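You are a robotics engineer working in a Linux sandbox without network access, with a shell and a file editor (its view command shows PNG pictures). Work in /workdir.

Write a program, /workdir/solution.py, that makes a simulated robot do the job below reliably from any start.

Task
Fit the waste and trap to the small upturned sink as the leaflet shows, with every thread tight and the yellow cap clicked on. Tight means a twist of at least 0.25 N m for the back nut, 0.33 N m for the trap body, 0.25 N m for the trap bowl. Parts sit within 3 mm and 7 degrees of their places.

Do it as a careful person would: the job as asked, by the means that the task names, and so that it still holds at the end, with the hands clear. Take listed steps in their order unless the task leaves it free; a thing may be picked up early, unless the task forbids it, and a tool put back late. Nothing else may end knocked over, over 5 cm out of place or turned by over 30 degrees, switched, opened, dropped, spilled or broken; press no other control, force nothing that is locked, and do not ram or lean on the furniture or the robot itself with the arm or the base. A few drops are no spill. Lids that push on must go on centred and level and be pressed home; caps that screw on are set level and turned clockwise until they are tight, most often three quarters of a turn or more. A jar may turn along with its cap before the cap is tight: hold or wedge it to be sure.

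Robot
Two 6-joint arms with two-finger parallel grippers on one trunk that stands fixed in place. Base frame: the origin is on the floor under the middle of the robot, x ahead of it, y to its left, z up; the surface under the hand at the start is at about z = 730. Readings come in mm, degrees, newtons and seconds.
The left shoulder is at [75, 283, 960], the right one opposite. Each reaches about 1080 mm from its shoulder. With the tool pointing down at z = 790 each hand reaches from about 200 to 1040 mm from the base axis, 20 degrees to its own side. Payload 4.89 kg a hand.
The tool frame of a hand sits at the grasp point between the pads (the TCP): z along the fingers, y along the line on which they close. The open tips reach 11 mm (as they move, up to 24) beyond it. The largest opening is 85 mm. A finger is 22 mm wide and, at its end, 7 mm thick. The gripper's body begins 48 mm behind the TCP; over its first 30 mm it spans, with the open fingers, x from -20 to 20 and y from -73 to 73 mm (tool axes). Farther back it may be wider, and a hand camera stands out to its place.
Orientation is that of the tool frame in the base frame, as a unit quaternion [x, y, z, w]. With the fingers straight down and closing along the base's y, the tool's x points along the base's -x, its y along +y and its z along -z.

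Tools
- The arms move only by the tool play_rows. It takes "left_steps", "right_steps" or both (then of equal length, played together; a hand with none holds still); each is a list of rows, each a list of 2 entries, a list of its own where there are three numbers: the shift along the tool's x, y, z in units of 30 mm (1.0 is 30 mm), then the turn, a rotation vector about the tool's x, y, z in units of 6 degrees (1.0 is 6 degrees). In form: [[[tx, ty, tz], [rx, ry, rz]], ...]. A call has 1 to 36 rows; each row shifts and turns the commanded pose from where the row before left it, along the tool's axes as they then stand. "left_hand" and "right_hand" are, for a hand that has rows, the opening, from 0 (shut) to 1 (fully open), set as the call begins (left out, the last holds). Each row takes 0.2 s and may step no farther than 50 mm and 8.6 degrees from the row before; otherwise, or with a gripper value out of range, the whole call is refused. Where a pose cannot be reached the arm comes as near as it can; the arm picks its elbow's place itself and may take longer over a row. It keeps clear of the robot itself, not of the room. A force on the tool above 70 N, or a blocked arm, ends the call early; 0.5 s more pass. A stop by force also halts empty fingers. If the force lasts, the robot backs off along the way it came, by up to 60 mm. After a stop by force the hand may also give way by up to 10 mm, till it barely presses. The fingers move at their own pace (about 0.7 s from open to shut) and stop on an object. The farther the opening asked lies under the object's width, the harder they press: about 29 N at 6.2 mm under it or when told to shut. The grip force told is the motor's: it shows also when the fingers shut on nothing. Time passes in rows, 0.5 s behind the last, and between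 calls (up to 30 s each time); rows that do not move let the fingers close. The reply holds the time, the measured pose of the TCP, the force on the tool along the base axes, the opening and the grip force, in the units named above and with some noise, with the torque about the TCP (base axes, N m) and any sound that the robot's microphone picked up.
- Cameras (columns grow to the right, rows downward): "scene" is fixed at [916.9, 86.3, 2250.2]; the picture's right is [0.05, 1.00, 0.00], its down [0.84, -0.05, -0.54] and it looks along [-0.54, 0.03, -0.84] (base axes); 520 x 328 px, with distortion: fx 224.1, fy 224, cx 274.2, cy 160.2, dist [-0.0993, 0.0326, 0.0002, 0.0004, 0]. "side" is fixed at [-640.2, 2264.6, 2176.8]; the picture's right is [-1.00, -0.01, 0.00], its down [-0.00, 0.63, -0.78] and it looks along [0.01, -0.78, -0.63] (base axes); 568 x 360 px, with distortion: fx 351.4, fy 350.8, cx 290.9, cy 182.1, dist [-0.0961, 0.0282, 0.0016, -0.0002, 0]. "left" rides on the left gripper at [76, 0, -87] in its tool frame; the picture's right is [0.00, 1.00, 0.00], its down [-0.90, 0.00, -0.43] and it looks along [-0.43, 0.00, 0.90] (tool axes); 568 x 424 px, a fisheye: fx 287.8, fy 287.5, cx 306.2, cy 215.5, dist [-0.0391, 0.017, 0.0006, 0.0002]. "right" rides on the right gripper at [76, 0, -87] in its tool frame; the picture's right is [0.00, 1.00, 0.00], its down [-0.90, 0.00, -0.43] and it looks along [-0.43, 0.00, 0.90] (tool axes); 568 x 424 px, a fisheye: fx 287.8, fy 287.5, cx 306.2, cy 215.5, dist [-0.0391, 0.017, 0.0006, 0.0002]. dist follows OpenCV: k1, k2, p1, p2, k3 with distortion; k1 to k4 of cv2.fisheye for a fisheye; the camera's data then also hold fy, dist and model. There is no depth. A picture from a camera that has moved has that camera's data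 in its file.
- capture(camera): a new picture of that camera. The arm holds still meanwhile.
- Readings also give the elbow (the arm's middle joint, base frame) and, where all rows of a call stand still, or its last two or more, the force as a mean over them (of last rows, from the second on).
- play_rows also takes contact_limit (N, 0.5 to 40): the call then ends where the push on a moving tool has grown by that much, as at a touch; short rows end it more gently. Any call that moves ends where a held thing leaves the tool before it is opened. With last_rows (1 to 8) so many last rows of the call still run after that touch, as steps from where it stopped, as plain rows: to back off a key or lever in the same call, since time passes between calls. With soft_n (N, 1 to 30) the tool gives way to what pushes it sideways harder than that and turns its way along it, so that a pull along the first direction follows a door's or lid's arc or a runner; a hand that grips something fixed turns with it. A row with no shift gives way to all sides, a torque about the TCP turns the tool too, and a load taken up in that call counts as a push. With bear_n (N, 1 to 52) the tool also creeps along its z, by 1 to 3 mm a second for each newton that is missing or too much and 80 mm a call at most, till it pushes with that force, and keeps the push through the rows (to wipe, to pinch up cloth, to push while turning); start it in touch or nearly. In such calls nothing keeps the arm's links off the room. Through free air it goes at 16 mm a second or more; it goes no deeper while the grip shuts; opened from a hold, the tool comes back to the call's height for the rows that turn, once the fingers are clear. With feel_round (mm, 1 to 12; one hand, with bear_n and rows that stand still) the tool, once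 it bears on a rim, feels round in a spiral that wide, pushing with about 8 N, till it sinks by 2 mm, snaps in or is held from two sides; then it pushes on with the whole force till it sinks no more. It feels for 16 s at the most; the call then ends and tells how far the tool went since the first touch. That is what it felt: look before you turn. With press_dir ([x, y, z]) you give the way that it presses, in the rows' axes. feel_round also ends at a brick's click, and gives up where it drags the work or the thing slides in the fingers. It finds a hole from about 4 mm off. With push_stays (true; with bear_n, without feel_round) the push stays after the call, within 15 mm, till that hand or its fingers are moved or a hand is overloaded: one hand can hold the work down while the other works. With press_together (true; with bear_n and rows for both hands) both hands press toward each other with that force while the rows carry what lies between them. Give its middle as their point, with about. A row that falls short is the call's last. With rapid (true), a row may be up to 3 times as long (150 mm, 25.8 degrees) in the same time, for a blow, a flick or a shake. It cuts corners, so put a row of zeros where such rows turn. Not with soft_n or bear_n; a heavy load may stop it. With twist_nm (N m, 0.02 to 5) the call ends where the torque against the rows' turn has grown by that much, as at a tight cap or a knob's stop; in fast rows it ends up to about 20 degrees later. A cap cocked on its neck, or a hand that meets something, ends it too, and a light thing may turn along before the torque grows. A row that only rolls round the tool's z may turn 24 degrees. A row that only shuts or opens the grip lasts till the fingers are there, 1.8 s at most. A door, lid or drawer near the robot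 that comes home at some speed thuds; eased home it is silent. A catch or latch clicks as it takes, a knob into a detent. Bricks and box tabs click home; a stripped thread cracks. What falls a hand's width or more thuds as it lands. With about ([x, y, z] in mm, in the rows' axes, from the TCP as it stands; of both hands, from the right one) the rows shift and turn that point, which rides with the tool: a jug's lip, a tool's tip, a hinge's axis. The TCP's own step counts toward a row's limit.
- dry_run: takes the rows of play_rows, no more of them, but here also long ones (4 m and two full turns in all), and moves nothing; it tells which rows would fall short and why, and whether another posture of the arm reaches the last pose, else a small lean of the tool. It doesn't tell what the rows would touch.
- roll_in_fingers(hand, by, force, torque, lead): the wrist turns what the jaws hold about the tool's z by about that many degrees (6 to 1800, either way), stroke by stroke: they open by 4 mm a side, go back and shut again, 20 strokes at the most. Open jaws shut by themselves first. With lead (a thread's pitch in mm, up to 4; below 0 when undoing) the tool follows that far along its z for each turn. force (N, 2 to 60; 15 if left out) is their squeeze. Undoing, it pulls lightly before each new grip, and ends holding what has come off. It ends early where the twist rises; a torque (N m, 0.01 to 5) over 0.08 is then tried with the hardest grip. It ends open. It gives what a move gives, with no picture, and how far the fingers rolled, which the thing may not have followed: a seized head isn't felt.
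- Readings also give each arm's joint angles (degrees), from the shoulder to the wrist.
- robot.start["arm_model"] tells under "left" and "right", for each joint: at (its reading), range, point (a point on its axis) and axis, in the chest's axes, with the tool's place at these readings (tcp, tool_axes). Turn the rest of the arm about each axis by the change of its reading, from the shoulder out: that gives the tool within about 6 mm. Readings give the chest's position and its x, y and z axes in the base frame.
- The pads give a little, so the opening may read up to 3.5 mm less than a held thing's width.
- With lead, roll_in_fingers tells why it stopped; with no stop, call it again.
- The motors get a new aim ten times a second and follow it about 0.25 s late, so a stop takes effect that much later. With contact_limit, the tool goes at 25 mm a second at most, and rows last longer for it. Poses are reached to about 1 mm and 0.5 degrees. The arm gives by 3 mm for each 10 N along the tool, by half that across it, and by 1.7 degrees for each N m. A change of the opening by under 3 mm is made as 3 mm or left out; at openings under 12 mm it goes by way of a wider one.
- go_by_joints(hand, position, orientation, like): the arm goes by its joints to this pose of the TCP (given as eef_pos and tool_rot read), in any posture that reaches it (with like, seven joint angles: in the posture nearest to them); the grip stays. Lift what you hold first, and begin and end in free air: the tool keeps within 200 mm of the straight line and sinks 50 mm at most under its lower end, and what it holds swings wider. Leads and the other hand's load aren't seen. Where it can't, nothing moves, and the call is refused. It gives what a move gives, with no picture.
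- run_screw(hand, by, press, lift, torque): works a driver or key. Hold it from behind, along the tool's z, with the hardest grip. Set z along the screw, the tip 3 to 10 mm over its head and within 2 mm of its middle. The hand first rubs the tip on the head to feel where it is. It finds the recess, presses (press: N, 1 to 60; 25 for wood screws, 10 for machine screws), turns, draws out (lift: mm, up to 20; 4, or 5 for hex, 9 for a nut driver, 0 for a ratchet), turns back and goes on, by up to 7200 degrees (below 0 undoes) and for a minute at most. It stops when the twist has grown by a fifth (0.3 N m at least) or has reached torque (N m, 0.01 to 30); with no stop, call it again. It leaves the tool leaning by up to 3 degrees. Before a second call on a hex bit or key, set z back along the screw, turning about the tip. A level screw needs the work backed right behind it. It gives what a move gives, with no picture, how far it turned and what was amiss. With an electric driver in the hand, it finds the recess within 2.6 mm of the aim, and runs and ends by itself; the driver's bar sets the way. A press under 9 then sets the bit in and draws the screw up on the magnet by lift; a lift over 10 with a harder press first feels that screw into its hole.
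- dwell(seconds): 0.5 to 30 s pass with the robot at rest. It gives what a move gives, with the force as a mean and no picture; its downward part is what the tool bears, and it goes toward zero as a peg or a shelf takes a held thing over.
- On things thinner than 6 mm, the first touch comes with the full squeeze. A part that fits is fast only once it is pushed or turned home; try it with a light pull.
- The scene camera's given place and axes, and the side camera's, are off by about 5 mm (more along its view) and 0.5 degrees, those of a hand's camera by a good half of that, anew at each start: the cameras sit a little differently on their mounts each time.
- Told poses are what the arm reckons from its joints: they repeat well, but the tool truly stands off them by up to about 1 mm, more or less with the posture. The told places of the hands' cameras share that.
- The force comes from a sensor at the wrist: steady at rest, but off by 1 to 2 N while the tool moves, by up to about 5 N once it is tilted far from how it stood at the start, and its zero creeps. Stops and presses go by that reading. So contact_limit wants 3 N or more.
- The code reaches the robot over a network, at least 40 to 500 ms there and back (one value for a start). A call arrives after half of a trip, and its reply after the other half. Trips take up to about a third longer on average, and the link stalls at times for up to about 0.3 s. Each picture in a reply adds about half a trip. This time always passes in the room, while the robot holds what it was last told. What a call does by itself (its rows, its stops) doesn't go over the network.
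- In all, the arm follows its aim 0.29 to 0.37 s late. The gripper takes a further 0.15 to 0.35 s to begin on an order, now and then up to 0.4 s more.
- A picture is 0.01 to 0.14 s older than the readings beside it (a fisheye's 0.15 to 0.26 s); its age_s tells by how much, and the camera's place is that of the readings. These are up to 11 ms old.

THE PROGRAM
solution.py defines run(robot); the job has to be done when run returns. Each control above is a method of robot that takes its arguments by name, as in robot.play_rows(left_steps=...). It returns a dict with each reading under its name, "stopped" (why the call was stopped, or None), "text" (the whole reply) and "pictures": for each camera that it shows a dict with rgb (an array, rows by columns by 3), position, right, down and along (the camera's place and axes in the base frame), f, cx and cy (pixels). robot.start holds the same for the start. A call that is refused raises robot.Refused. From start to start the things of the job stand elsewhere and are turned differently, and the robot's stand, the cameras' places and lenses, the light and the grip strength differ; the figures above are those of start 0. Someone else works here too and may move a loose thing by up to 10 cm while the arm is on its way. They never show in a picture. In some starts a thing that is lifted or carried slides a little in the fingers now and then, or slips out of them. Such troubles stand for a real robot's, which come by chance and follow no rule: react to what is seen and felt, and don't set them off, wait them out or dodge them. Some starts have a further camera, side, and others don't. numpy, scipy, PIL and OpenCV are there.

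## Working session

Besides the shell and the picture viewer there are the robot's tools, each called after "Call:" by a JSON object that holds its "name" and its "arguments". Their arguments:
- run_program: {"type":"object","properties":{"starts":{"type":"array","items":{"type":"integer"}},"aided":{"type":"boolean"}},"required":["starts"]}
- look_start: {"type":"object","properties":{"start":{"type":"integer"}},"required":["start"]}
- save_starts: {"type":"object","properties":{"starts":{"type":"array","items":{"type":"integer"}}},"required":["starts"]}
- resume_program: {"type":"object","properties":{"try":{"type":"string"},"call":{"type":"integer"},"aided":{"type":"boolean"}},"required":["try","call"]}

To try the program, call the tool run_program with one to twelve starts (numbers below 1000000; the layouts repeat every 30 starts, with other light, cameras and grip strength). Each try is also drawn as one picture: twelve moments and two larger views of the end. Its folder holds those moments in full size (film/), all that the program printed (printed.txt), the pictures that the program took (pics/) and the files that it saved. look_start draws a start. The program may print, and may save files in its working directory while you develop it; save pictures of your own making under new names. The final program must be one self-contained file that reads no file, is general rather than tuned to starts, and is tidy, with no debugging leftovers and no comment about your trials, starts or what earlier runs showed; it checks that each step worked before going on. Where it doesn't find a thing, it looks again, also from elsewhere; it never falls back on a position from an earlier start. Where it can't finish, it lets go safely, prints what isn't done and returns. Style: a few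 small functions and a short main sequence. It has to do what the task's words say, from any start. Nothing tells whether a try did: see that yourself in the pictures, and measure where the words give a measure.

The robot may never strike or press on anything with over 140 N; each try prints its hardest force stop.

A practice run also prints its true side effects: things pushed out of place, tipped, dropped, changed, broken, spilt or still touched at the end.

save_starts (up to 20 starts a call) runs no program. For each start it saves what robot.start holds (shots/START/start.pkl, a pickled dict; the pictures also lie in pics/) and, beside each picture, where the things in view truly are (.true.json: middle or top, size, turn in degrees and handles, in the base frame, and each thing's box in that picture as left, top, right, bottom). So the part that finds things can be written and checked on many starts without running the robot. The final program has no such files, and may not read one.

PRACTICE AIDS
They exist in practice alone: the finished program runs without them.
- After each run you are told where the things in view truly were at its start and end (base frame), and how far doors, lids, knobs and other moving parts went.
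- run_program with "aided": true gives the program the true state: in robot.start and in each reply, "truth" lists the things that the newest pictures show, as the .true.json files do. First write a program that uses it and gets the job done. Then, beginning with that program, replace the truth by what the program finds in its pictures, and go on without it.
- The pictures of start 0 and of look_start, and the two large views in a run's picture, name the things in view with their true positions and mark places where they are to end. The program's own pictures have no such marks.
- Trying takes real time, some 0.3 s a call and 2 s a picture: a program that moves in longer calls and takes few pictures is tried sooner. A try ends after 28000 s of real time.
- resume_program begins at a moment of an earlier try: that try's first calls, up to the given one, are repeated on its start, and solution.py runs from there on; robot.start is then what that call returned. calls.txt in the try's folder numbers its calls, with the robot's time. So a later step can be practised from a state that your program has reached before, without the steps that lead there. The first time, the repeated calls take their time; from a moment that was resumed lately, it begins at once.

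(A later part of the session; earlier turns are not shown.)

View /workdir/pics/sheet.png

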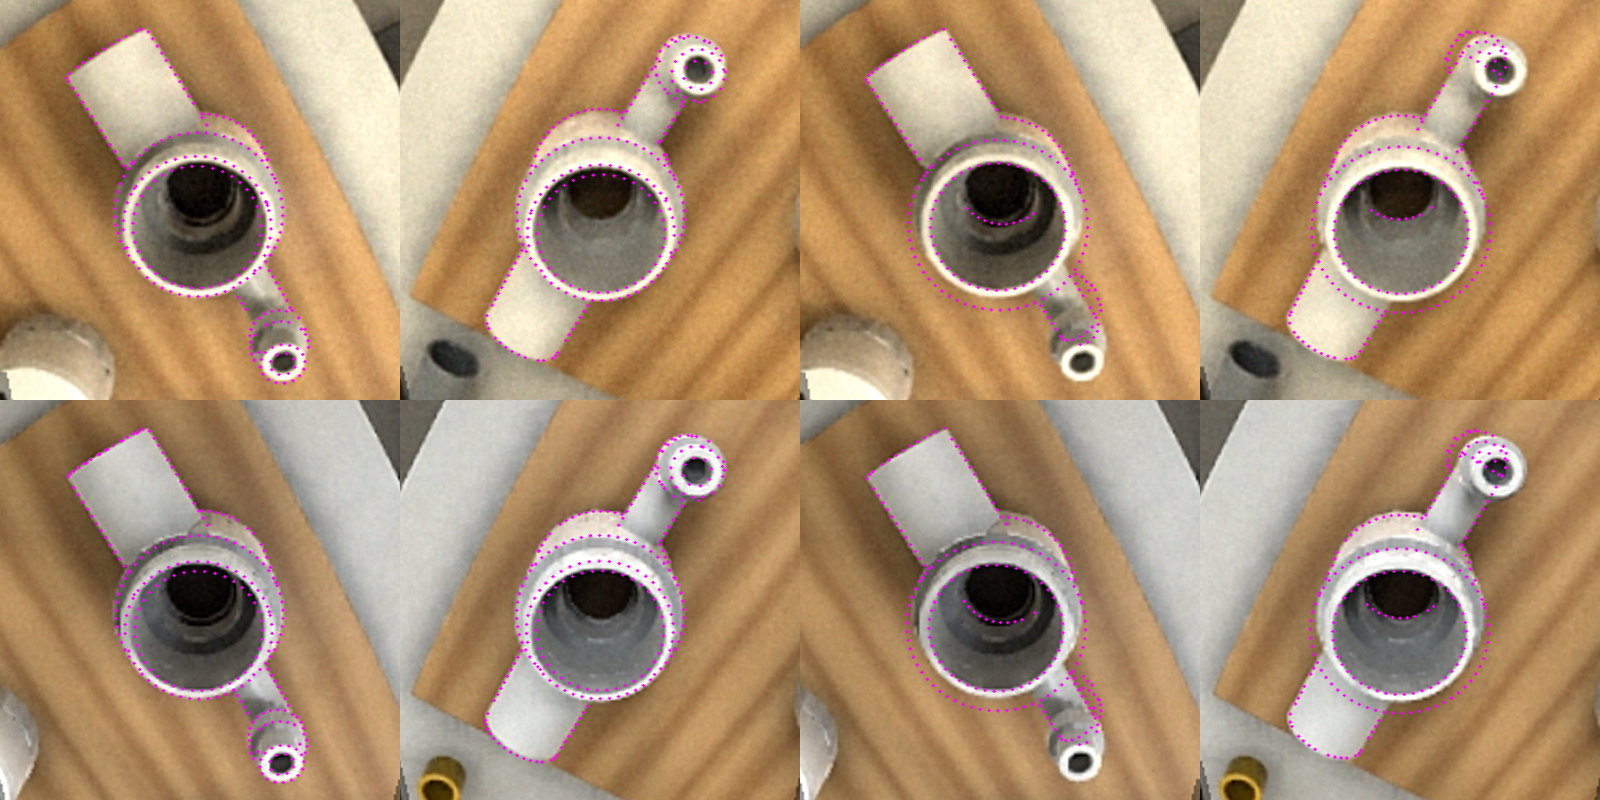

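```bash
cd /workdir && for f in e13 e14 e15; do echo "--- $f"; cat dev/$f.py | cut -c1-200; done; for r in 022 023 024 025; do echo "== $r"; cut -c1-150 runs/${r}_start11/log.txt | head -24; done
```

```text
--- e13
def run(robot):
    st = dict(robot.start)
    L, R = Arm(robot, 'left', st), Arm(robot, 'right', st)
    N = ('trap seal',)
    Rt = rotz(12) @ DOWN
    def where(): return np.array([x for x in st['truth'] if x['name'] == 'trap seal'][0]['centre']) * [1, 1, 0]
    for w in (52, 48, 42, 35):
        c = where()
        precise(R, c + [0, 0, 790], Rt); R.still(1, hand=66)
        R.go(c + [0, 0, 740 + tip(54)]); R.still(1, hand=54)
        R.go(c + [0, 0, 739.5 + tip(w)], hand=w); R.still(1); show(R, f'-- sq {w}', *N)
        for dz in (2, 3, 3):
            R.go(R.cp + [0, 0, dz], step=10); show(R, 'lift', *N)
        R.upd(robot.dwell(seconds=3)); show(R, 'dwell', *N); R.pic(f'w{w}')
        R.still(1, hand=66); show(R, 'open', *N)
    for w in (85, 70, 55, 40, 25, 0):
        c = np.array([380, -310, 0.])
        R.go(c + [0, 0, 780], rotz(90) @ DOWN); R.still(1, hand=w); R.go(c + [0, 0, 745], step=3, contact_limit=3); R.still(3, bear_n=4); show(R, f'touch {w} {R.p[2]-740:.1f} {tip(R.w):.1f}')
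--- e14
def run(robot):
    st = dict(robot.start)
    L, R = Arm(robot, 'left', st), Arm(robot, 'right', st)
    S = np.array([421.3, -114.7, 0.])
    N = ('trap seal', 'trap body', 'dip tube')
    Rt = rotz(90-14) @ DOWN
    c = np.array([520, -300, 0.])
    R.go(c + [0, 0, 1000], Rt); precise(R, S + [0, 0, 1000], Rt); R.pic('ts_over'); L.pic('obs1'); show(R, 'over', *N)
    R.go(S + [0, 0, 960.5 + 23.2], step=8); R.pic('ts_over2'); show(R, 'over2', *N)
    for i, w in enumerate((32, 37, 43, 50, 60)):
        R.still(1, hand=w); show(R, f'w{w}', *N); R.pic(f'o{i}')
    R.go(R.cp + [0, 0, 30]); show(R, 'up', *N); L.pic('obs3'); R.pic('top3')
--- e15
def run(robot):
    st = dict(robot.start)
    L, R = Arm(robot, 'left', st), Arm(robot, 'right', st)
    S = np.array([421.2, -114.7, 0.])
    N = ('trap seal',)
    for yaw in (76, 16, 136):
        Rt = rotz(yaw) @ DOWN
        precise(R, S + [0, 0, 965], Rt); R.still(1, hand=49)
        R.go(S + [0, 0, 940], step=4, contact_limit=4); show(R, f'press {yaw}', *N)
        R.still(2, bear_n=5); show(R, f'bear', *N)
    R.go(S + [0, 0, 1030]); L.pic('obs0')
    Rt = rotz(76) @ DOWN
    N = ('trap body', 'trap bowl', 'small upturned sink')
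    c = np.array([428, -466, 0.])
    R.go(c + [0, 0, 1000], Rt); precise(R, c + [0, 0, 830], Rt); R.still(1, hand=75); R.pic('bowl0')
    R.go(c + [0, 0, 778 - 22 + tip(56)], step=20); R.still(1, hand=42); show(R, 'bowl', *N)
    R.go(c + [0, 0, 1030]); precise(R, S + [0, 0, 1020], Rt); R.pic('bowl_over'); L.pic('obs4'); show(R, 'over', *N)
    R.go(S + [0, 0, 960], step=4, contact_limit=5); show(R, 'down', *N); L.pic('obs5')
    R.still(2, bear_n=8); show(R, 'bear', *N)
    for k in range(4):
        R.roll(260, per=24, bear_n=8); show(R, 'r', *N)
        if k == 3: break
        z = R.p[2]
        R.go(R.cp + [0, 0, 1], hand=66); R.roll(-260, per=24); precise(R, S + [0, 0, z]); R.still(1, hand=42)
    z = R.p[2]
    R.go(R.cp + [0, 0, 1], hand=66); R.roll(-200, per=24); precise(R, S + [0, 0, z]); R.still(1, hand=42)
    for k in range(20):
        R.roll(4, per=4, bear_n=15); show(R, 'r', *N)
        if abs(R.T[2]) > 0.36: break
    R.still(2, bear_n=1); R.still(1, hand=70); R.go(R.cp + [0, 0, 60]); show(R, 'up', *N); L.pic('obs6')
    N = ('trap body', 'blanking cap', 'small upturned sink')
    c = np.array([393, -368, 0.])
    R.go(c + [0, 0, 1000], Rt); precise(R, c + [0, 0, 800], Rt); R.still(1, hand=45); R.pic('cap0')
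    R.go(c + [0, 0, 746 + tip(22)], step=20); R.still(1, hand=10); show(R, 'cap', *N)
    a = np.radians(76); P = S + 57 * np.array([np.cos(a), np.sin(a), 0])
    Rt = rotz(76-180) @ DOWN
    R.go(c + [0, 0, 1080]);  R.go(c + [0, 0, 1080], rotz(0) @ DOWN); R.go(P + [0, 0, 1080], Rt); precise(R, P + [0, 0, 975], Rt); R.pic('cap_over'); L.pic('obs7'); show(R, 'over', *N)
== 022
[353] start: p[519.6, -299.9, 775.8] w38.7 g2.5 F[-0.6, 0.1, 2.5] T[-0.01, 0.0, 0.0] q7 -78.1 | seal [520, -300, 756] y-89 t0
[356] sq: p[519.3, -299.9, 776.7] w32.5 g2.5 F[-0.8, 0.2, 1.8] T[0.0, -0.04, -0.02] q7 -78.1 | seal [520, -300, 756] y-88 t0
[359] sq: p[519.8, -300.0, 777.2] w27.6 g11.8 F[-2.3, 0.2, 3.0] T[0.06, -0.09, -0.03] q7 -78.2 | seal [520, -300, 756] y-87 t0
[360] lift: p[519.9, -299.9, 778.2] w27.6 g10.8 F[-0.3, 0.2, -0.3] T[-0.02, -0.06, -0.03] q7 -78.1 | seal [520, -300, 757] y-87 t0
[361] lift: p[520.0, -299.9, 782.6] w27.6 g11.3 F[-0.5, -0.5, -0.6] T[0.06, -0.06, -0.02] q7 -78.1 | seal [520, -300, 762] y-87 t0
[362] lift: p[519.6, -299.9, 793.1] w27.6 g11.3 F[-0.2, -0.3, -0.2] T[0.07, -0.05, 0.0] q7 -78.1 | seal [520, -300, 772] y-87 t0
[363] lift: p[519.5, -299.8, 812.4] w27.6 g12.1 F[-0.3, -0.4, -0.2] T[0.07, -0.03, 0.0] q7 -78.1 | seal [520, -300, 792] y-87 t0
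[367] dwell: p[519.5, -299.7, 812.6] w27.6 g11.6 F[-0.4, -0.4, -0.2] T[0.08, -0.05, 0.0] q7 -78.1 | seal [520, -300, 792] y-87 t0
[371] dwell: p[519.5, -299.7, 812.6] w27.6 g11.5 F[-0.4, -0.5, -0.3] T[0.1, -0.06, -0.01] q7 -78.1 | seal [520, -300, 792] y-87 t0
[374] dwell: p[519.5, -299.7, 812.6] w27.6 g11.3 F[-0.6, -0.6, -0.1] T[0.1, -0.08, 0.0] q7 -78.1 | seal [520, -300, 792] y-87 t0
  stopped: stopped in row 8 (right hand): the force on the tool changed by as much as was asked; the 
[378] down: p[469.6, -310.2, 766.0] w27.6 g11.7 F[-1.3, 0.1, 0.6] T[-0.07, -0.14, -0.01] q7 -79.8 | seal [470, -310, 745] y-87 t0
[380] open: p[469.1, -310.2, 766.0] w62.4 g0.1 F[-2.6, -0.3, -0.2] T[-0.06, 0.01, -0.02] q7 -79.8 | seal [473, -311, 742] y-85 t0
== 023
[386] -- sq 50: p[472.1, -310.8, 761.3] w50.4 g0.7 F[-0.4, -0.3, 0.0] T[0.05, -0.06, -0.01] q7 -15.5 | seal [472, -311, 742] y-85 t0
[387] lift: p[472.0, -310.5, 764.3] w49.9 g0.5 F[-0.8, -0.9, 3.9] T[0.17, 0.04, -0.01] q7 -15.5 | seal [472, -311, 742] y-85 t0
[388] lift: p[472.3, -310.7, 766.1] w49.9 g0.1 F[-0.3, -0.2, -0.3] T[0.04, -0.06, -0.04] q7 -15.6 | seal [472, -311, 742] y-85 t0
[389] lift: p[472.1, -310.4, 769.3] w49.9 g0.0 F[-0.3, -0.1, 0.2] T[0.02, -0.03, -0.04] q7 -15.5 | seal [472, -311, 742] y-85 t0
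[393] dwell: p[472.1, -310.4, 769.4] w49.9 g0.0 F[-0.3, 0.1, 0.1] T[0.0, -0.03, -0.03] q7 -15.5 | seal [472, -311, 742] y-85 t0
[394] open: p[472.1, -310.4, 769.4] w66.0 g0.1 F[-0.1, -0.1, 0.1] T[0.02, -0.01, -0.02] q7 -15.5 | seal [472, -311, 742] y-85 t0
[400] -- sq 42: p[472.3, -312.0, 766.5] w42.4 g1.3 F[-1.9, -2.3, 9.5] T[-0.16, -0.01, 0.01] q7 -15.8 | seal [472, -310, 742] y-84 t0
[401] lift: p[472.4, -312.0, 766.6] w42.4 g1.1 F[-2.7, -3.0, 5.5] T[-0.13, -0.04, 0.01] q7 -15.8 | seal [472, -310, 742] y-84 t0
[402] lift: p[472.7, -311.2, 767.9] w42.1 g0.0 F[-0.3, 0.2, -0.3] T[-0.01, -0.04, -0.02] q7 -15.8 | seal [472, -309, 742] y-84 t0
[403] lift: p[472.6, -311.1, 771.1] w42.1 g0.0 F[-0.7, -0.5, 0.4] T[0.08, -0.1, -0.02] q7 -15.8 | seal [472, -309, 742] y-84 t0
[406] dwell: p[472.6, -311.1, 771.1] w42.1 g0.1 F[-0.9, -0.5, 0.5] T[0.09, -0.13, -0.02] q7 -15.8 | seal [472, -309, 742] y-84 t0
[408] open: p[472.6, -311.1, 771.1] w66.0 g0.0 F[-0.6, -0.5, 0.3] T[0.07, -0.08, -0.02] q7 -15.8 | seal [472, -309, 742] y-84 t0
[414] -- sq 35: p[471.5, -308.3, 766.7] w35.9 g3.5 F[-4.4, 2.6, 10.8] T[0.33, 0.0, 0.06] q7 -15.8 | seal [472, -310, 742] y-85 t0
[415] lift: p[471.7, -308.5, 766.9] w35.6 g2.0 F[-3.3, 2.4, 5.8] T[0.24, -0.04, 0.04] q7 -15.7 | seal [472, -310, 742] y-85 t0
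[416] lift: p[471.3, -309.3, 767.8] w34.8 g0.1 F[-0.6, 0.0, -0.5] T[0.0, -0.1, 0.0] q7 -15.5 | seal [472, -310, 742] y-85 t0
[417] lift: p[471.4, -309.3, 771.3] w34.8 g0.1 F[0.1, -0.4, 0.0] T[0.05, 0.0, 0.0] q7 -15.5 | seal [472, -310, 742] y-85 t0
[420] dwell: p[471.4, -309.3, 771.3] w34.8 g0.1 F[0.2, -0.1, -0.1] T[0.01, 0.02, 0.01] q7 -15.5 | seal [472, -310, 742] y-85 t0
[422] open: p[471.4, -309.3, 771.3] w66.0 g0.1 F[0.0, -0.6, -0.2] T[0.07, -0.01, 0.0] q7 -15.5 | seal [472, -310, 742] y-85 t0
== 024
[390] -- sq 52: p[472.8, -311.3, 760.2] w51.5 g1.2 F[-1.1, -0.2, 3.3] T[0.03, -0.06, -0.01] q7 -15.6 | seal [472, -311, 742] y-85 t0
[391] lift: p[472.8, -311.6, 761.3] w52.0 g0.7 F[-0.5, -0.1, 0.3] T[0.02, -0.07, -0.01] q7 -15.6 | seal [472, -311, 743] y-85 t0
[392] lift: p[472.7, -311.3, 764.9] w51.2 g0.0 F[-0.3, -0.1, 1.5] T[0.02, -0.04, 0.0] q7 -15.6 | seal [472, -312, 742] y-85 t0
[393] lift: p[472.9, -311.4, 767.0] w51.2 g0.0 F[-0.4, -0.1, -0.3] T[0.02, -0.06, 0.0] q7 -15.6 | seal [472, -312, 742] y-85 t0
[397] dwell: p[473.0, -311.4, 767.0] w51.2 g0.0 F[-0.4, 0.0, -0.4] T[0.01, -0.06, -0.01] q7 -15.6 | seal [472, -312, 742] y-85 t0
[398] open: p[473.0, -311.4, 767.0] w66.0 g0.1 F[-0.3, -0.3, -0.2] T[0.04, -0.05, 0.0] q7 -15.6 | seal [472, -312, 742] y-85 t0
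[406] -- sq 48: p[471.7, -311.3, 761.0] w46.8 g1.4 F[-0.7, -0.1, 1.6] T[0.03, -0.15, -0.01] q7 -15.6 | seal [472, -311, 742] y-84 t0
[407] lift: p[471.5, -311.2, 762.0] w46.8 g1.1 F[-0.6, 0.2, -0.2] T[-0.03, -0.09, 0.0] q7 -15.6 | seal [472, -311, 743] y-84 t0
[408] lift: p[471.5, -311.0, 765.7] w46.3 g0.8 F[-0.9, -0.5, 1.7] T[0.06, -0.03, -0.01] q7 -15.6 | seal [472, -311, 742] y-84 t0
[409] lift: p[471.4, -311.3, 768.1] w46.3 g0.1 F[-0.4, -0.2, -0.4] T[0.03, -0.06, -0.03] q7 -15.6 | seal [472, -311, 742] y-84 t0
[413] dwell: p[471.5, -311.3, 768.1] w46.3 g0.0 F[-0.3, -0.2, -0.2] T[0.04, -0.03, -0.03] q7 -15.6 | seal [472, -311, 742] y-84 t0
[414] open: p[471.5, -311.3, 768.1] w66.3 g0.0 F[-0.4, -0.3, -0.2] T[0.05, -0.05, -0.03] q7 -15.6 | seal [472, -311, 742] y-84 t0
[423] -- sq 42: p[471.9, -311.0, 762.0] w39.5 g2.8 F[-0.7, 0.3, 4.0] T[-0.01, 0.0, -0.03] q7 -15.0 | seal [472, -311, 742] y-82 t0
[424] lift: p[471.9, -310.9, 763.2] w42.9 g0.6 F[-0.3, 0.3, -0.4] T[-0.02, -0.03, -0.01] q7 -15.0 | seal [472, -311, 742] y-81 t0
[425] lift: p[471.8, -311.2, 766.4] w42.4 g0.2 F[-0.7, -0.3, 1.6] T[0.0, -0.08, 0.01] q7 -15.1 | seal [472, -310, 742] y-81 t0
[426] lift: p[472.0, -311.0, 768.4] w42.4 g0.0 F[-0.4, -0.1, -0.6] T[0.02, -0.08, -0.03] q7 -15.0 | seal [472, -310, 742] y-81 t0
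[430] dwell: p[472.0, -311.1, 768.5] w42.4 g0.1 F[-0.3, -0.3, -0.7] T[0.06, -0.06, -0.03] q7 -15.0 | seal [472, -310, 742] y-81 t0
[432] open: p[472.0, -311.1, 768.5] w66.3 g0.0 F[-0.7, -0.5, -0.6] T[0.07, -0.11, -0.04] q7 -15.0 | seal [472, -310, 742] y-81 t0
[440] -- sq 35: p[471.3, -309.5, 762.5] w35.6 g2.7 F[0.1, 0.0, 0.5] T[0.01, -0.05, 0.0] q7 -15.4 | seal [471, -310, 743] y-78 t0
[441] lift: p[471.8, -309.8, 763.7] w35.6 g0.8 F[-0.5, -0.3, -0.5] T[0.04, -0.07, -0.01] q7 -15.4 | seal [471, -310, 742] y-78 t0
[442] lift: p[471.8, -310.0, 767.5] w34.8 g0.1 F[-0.7, 0.0, 1.1] T[0.01, -0.1, -0.03] q7 -15.4 | seal [471, -309, 742] y-78 t0
[443] lift: p[471.9, -310.0, 769.5] w34.8 g0.1 F[-0.4, -0.3, 0.4] T[0.06, -0.07, -0.01] q7 -15.4 | seal [471, -309, 742] y-78 t0
[447] dwell: p[471.9, -310.0, 769.6] w34.8 g0.2 F[-0.2, -0.1, 0.1] T[0.04, -0.03, -0.02] q7 -15.4 | seal [471, -309, 742] y-78 t0
[448] open: p[472.0, -310.0, 769.6] w65.5 g0.1 F[-0.2, -0.4, 0.3] T[0.07, -0.03, -0.01] q7 -15.4 | seal [471, -309, 742] y-78 t0
== 025
[372] over: p[421.3, -114.4, 999.9] w27.6 g11.3 F[-0.1, -0.2, 0.1] T[0.04, -0.04, -0.02] q7 -52.1 | tube [421, -114, 925] y60 t0; seal [421, -114, 979
[374] over2: p[421.1, -115.1, 983.9] w27.6 g11.5 F[-0.2, -0.3, 0.1] T[0.06, -0.04, 0.0] q7 -52.1 | tube [421, -114, 925] y60 t0; seal [421, -115, 963]
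[375] w32: p[421.0, -115.0, 983.9] w32.0 g0.1 F[-0.1, -0.4, -0.1] T[0.05, -0.03, -0.02] q7 -52.1 | tube [421, -114, 925] y60 t0; seal [420, -114, 934]
[376] w37: p[421.0, -115.0, 983.9] w36.9 g0.1 F[-0.2, -0.2, 0.0] T[0.02, -0.05, -0.02] q7 -52.1 | tube [421, -114, 925] y60 t0; seal [421, -114, 930] 
[378] w43: p[421.0, -115.0, 983.9] w42.9 g0.2 F[-0.3, -0.4, 0.1] T[0.07, -0.06, -0.02] q7 -52.1 | tube [421, -114, 925] y60 t0; seal [421, -114, 930] 
[380] w50: p[421.0, -115.0, 983.9] w49.9 g0.1 F[-0.1, -0.3, -0.1] T[0.04, -0.02, -0.01] q7 -52.1 | tube [421, -114, 925] y60 t0; seal [421, -114, 930]
[381] w60: p[421.0, -115.1, 983.9] w60.1 g0.1 F[-0.2, -0.3, -0.2] T[0.04, -0.03, -0.02] q7 -52.1 | tube [421, -114, 925] y60 t0; seal [421, -114, 930]
[382] up: p[421.1, -114.9, 1013.5] w60.1 g0.1 F[-0.4, -0.4, -0.3] T[0.07, -0.06, 0.0] q7 -52.1 | tube [421, -114, 925] y60 t0; seal [421, -114, 930] y
```

```bash
cd /workdir; ls; ls src dev; cat src/a_pose.py src/b_shape.py
```

```text
data
dev
lastlog.sh
pics
runs
shots
solution.py
src
start0
tab.py
tab.txt
tab2.py
dev:
base.py
collect.py
e1.py
e10.py
e11.py
e12.py
e13.py
e14.py
e15.py
e16.py
e17.py
e2.py
e3.py
e4.py
e5.py
e6.py
e7.py
e8.py
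e9.py
geo.py
lib.py
sheet.py
show.py
t_cal.py
t_cal2.py
t_dbg.py
t_dims.py
t_dims2.py
t_false.py
t_heat.py
t_parts.py
t_search.py
t_v2.py
t_view.py

src:
a_pose.py
b_shape.py
c_view.py
d_arm.py
"""Fit the waste and the bottle trap to the upturned sink, in the order of the leaflet.

Lengths are in mm and angles in degrees. A pose is a 4 x 4 matrix in the base frame.
"""
import math
from dataclasses import dataclass, field
from itertools import product

import cv2
import numpy as np
from numpy.linalg import inv, norm
from scipy.spatial.transform import Rotation

X, Y, Z = np.eye(3)
DOWN = np.diag([-1.0, 1.0, -1.0, 1.0])


class Trouble(Exception):
    """A step did not go as meant and has to be looked at afresh."""


# ---------------------------------------------------------------- poses

def shift(vector):
    pose = np.eye(4)
    pose[:3, 3] = vector
    return pose


def turn(axis, angle, about=np.zeros(3)):
    pose = np.eye(4)
    pose[:3, :3] = cv2.Rodrigues(np.radians(angle) * np.asarray(axis, float))[0]
    pose[:3, 3] = about - pose[:3, :3] @ about
    return pose


def moved(pose, points):
    return points @ pose[:3, :3].T + pose[:3, 3]


def unit(vectors):
    return vectors / (norm(vectors, axis=-1, keepdims=True) + 1e-12)


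def cross(a, b):
    return a[..., [1, 2, 0]] * b[..., [2, 0, 1]] - a[..., [2, 0, 1]] * b[..., [1, 2, 0]]


def rotation_vector(pose):
    return Rotation.from_matrix(pose[:3, :3]).as_rotvec(degrees=True)


def angle_between(a, b):
    return math.degrees(math.atan2(norm(cross(a, b)), a @ b))


def aligning(a, b, about=np.zeros(3)):
    """The shortest turn that takes the direction a to b."""
    axis = cross(a, b)
    return turn(unit(axis) if norm(axis) > 1e-9 else X, angle_between(a, b), about)


def heading(pose):
    """The turn about the vertical that is left once the pose is stood upright."""
    level = aligning(pose[:3, 2], Z) @ pose
    return math.degrees(math.atan2(level[1, 0], level[0, 0]))


def wrapped(angle):
    return (angle + 180) % 360 - 180


def hand_down(point, yaw):
    return shift(point) @ turn(Z, yaw) @ DOWN




# ---------------------------------------------------------------- shapes

def pipe(bottom, top, outer, inner=0.0, x=0.0):
    """An upright pipe; a pipe is its two ends and its two radii."""
    return [x, 0, bottom, x, 0, top, outer, inner]


def branch(start, end, z, outer, inner=0.0):
    return [start, 0, z, end, 0, z, outer, inner]


class Shape:
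    """A union of pipes in its own frame. Those of the filling take up room but show no edges."""

    def __init__(self, *pipes, filling=(), spacing=3.0):
        self.drawn = len(pipes)
        pipes = np.array([*pipes, *filling], float)
        self.base, self.outer, self.inner = pipes[:, :3], pipes[:, 6], pipes[:, 7]
        self.length = norm(pipes[:, 3:6] - self.base, axis=1)
        self.axis = unit(pipes[:, 3:6] - self.base)
        self.spacing = spacing
        rims, skin, core = [], [], []
        for k, length, outer, inner in zip(range(self.drawn), self.length, self.outer, self.inner):
            rims += [self.circle(k, at, radius, spacing) for at in (0, length) for radius in (outer, inner) if radius]
            skin += [self.circle(k, at, outer, 5)[0] for at in np.linspace(0, length, 2 + int(length / 5))]
            middle = max((outer + inner) / 2, outer - 5)
            count = 1 + int(length / 12)
            core += [self.circle(k, (at + 0.5) * length / count, middle, 4 * spacing)[0] for at in range(count)]
        self.rims, self.tangents = (np.vstack(column) for column in zip(*rims))
        self.skin, self.core = np.vstack(skin), np.vstack(core)
        self.radius = norm(self.skin, axis=1).max()

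    def circle(self, k, at, radius, spacing):
        angles = np.linspace(0, 2 * np.pi, 4 * max(2, round(radius * 1.6 / spacing)), endpoint=False)[:, None]
        spokes = np.cos(angles) * Y + np.sin(angles) * cross(self.axis[k], Y)
        return self.base[k] + at * self.axis[k] + radius * spokes, cross(self.axis[k], spokes)

    def distance(self, points):
        """How far each point lies outside the material."""
        offsets = points[:, None] - self.base
        along = (offsets * self.axis).sum(-1)
        radial = np.sqrt(np.maximum((offsets ** 2).sum(-1) - along ** 2, 0))
        across = np.maximum(radial - self.outer, np.where(self.inner > 0, self.inner - radial, -np.inf))
        beyond = np.maximum(-along, along - self.length)
        outside = np.hypot(np.maximum(across, 0), np.maximum(beyond, 0))
        return (outside + np.minimum(np.maximum(across, beyond), 0)).min(1)

    def hides(self, points, eye, skin=0.3):
        """Whether material lies between each point and the eye."""
        rays = eye - points
        along = points @ self.axis.T - (self.base * self.axis).sum(1)
        rate = rays @ self.axis.T + 1e-9
        ends = (skin - along) / rate, (self.length - skin - along) / rate
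        enter, leave = np.maximum(np.minimum(*ends), 0), np.minimum(np.maximum(*ends), 1)
        a = (rays ** 2).sum(1)[:, None] - rate ** 2 + 1e-6
        b = (points * rays).sum(1)[:, None] - rays @ self.base.T - along * rate
        c = ((points[:, None] - self.base) ** 2).sum(-1) - along ** 2
        first, nearest, last = (c + t * (2 * b + t * a) for t in (enter, np.clip(-b / a, enter, leave), leave))
        in_wall = (self.inner == 0) | (np.maximum(first, last) > (self.inner + skin) ** 2)
        return ((enter < leave) & (nearest < (self.outer - skin) ** 2) & in_wall).any(1)

    def outline(self, eye):
        """Points on the edges that an eye sees, and the edges' directions."""
        points, tangents = [self.rims], [self.tangents]
        for base, axis, length, outer in zip(self.base[:self.drawn], self.axis, self.length, self.outer):
            toward = eye - base - (eye - base) @ axis * axis
            cosine = outer / norm(toward)
            if cosine < 1:
                count = max(1, round(length / self.spacing))
                line = base + np.outer((np.arange(count) + 0.5) * length / count, axis) + outer * cosine * unit(toward)
                side = outer * math.sqrt(1 - cosine ** 2) * unit(cross(axis, toward))
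                points += [line + side, line - side]
                tangents.append(np.tile(axis, (2 * count, 1)))
        points, tangents = np.vstack(points), np.vstack(tangents)
        seen = ~self.hides(points, eye)
        return points[seen], tangents[seen]


@dataclass(eq=False)
class Part:
    """A thing to be found. Its origin is the middle of its axis; a branch that matters points along x."""
    name: str
    shape: Shape
    colour: tuple  # logarithms: brightness, red over green, blue over green
    rests: tuple = (0,)  # the tilts in which it can lie
    reversible: bool = False
    pose: np.ndarray = None

    @property
    def round(self):
        return not self.shape.base[:, 0].any()


def kit():
    """The parts in the leaflet's order."""
    washer = Shape(pipe(-2.5, 2.5, 28.8, 20.2))
    return [
        Part("lower washer", washer, (-1.65, 0, 0), reversible=True),
        Part("overflow collar", Shape(pipe(-11, 11, 26.8, 20.6), branch(22, 57.8, 0, 8.9, 6)),
             (-0.75, -0.02, 0.03), (0, 90), reversible=True),
        Part("upper washer", washer, (-1.65, 0, 0), reversible=True),
        Part("back nut", Shape(pipe(-7, 7, 27.8, 20.6)), (-1.1, -0.45, -0.3), (0, 90), reversible=True),
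        Part("tail seal", Shape(pipe(3, 5.5, 19.6, 11.5), pipe(-5.5, 3.5, 14.3, 11.5), spacing=2),
             (-1.1, 1.05, -0.2), (0, 35, 180)),
        Part("trap body", Shape(pipe(-33, 19.3, 27.6, 20.6), pipe(18.5, 33.7, 22.6, 19.6), branch(21, 62.8, 1, 16, 12.8),
                                branch(-22, -57, -4, 7.75), pipe(-4, 31, 7.75, 4.3, x=-57), pipe(10, 19, 10.5, x=-57),
                                filling=[pipe(-20, 20, 22, 19), pipe(-22, -14, 22, 12)]), (0.05, 0, 0), (0, 90, 180)),
        Part("dip tube", Shape(pipe(-35, 35, 13.6, 11.8)), (-0.7, 0.04, -0.04), (0, 90), reversible=True),
        Part("trap seal", Shape(pipe(-2.5, 2.5, 28.9, 23.5)), (-0.75, -0.48, 0.55), reversible=True),
        Part("trap bowl", Shape(pipe(-24, 23.5, 27.6, 23), filling=[pipe(20, 24, 24.5)]), (0.1, 0, 0), (0, 90, 180)),
        Part("yellow cap", Shape(pipe(-9, 8.8, 10.7, 8), filling=[pipe(6, 9.3, 9)], spacing=1.5),
             (-0.7, 0.27, -1.3), (0, 90, 180))]


def fingertip(width):
    """How far the fingertips reach beyond the TCP at an opening."""
    return math.sqrt(57.1 ** 2 - (width / 2 - 4.9) ** 2) - 33.3


def hand_blocks(width):
    """The gripper as blocks, each given by its eight corners in the tool frame."""
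    half, tip = width / 2, fingertip(width)
    finger = [(11, (half, half + 7, tip), (half, half + 7, tip - 38)),
              (8, (half + 7, half + 13, tip - 6), (half + 7, half + 13, tip - 38)),
              (19.5, (half, half + 31, tip - 40), (half - 2, half + 31, tip - 55)),
              (14, (half + 17, half + 31, tip - 50), (52, 70, -88)),
              (19.5, (half - 2, half + 12, tip - 48), (6, 22, -80))]
    blocks = [[[x, side * y, z] for *ys, z in ends for y in ys for x in (-reach, reach)]
              for reach, *ends in finger for side in (-1, 1)]
    for xs, reach, zs in (((-20, 20), 42, (-48, -100)), ((-38, 38), 38, (-97, -200)), ((-55, -30), 16, (-82, -122))):
        blocks.append([[x, y, z] for z in zs for y in (-reach, reach) for x in xs])
    return np.array(blocks, float)
```

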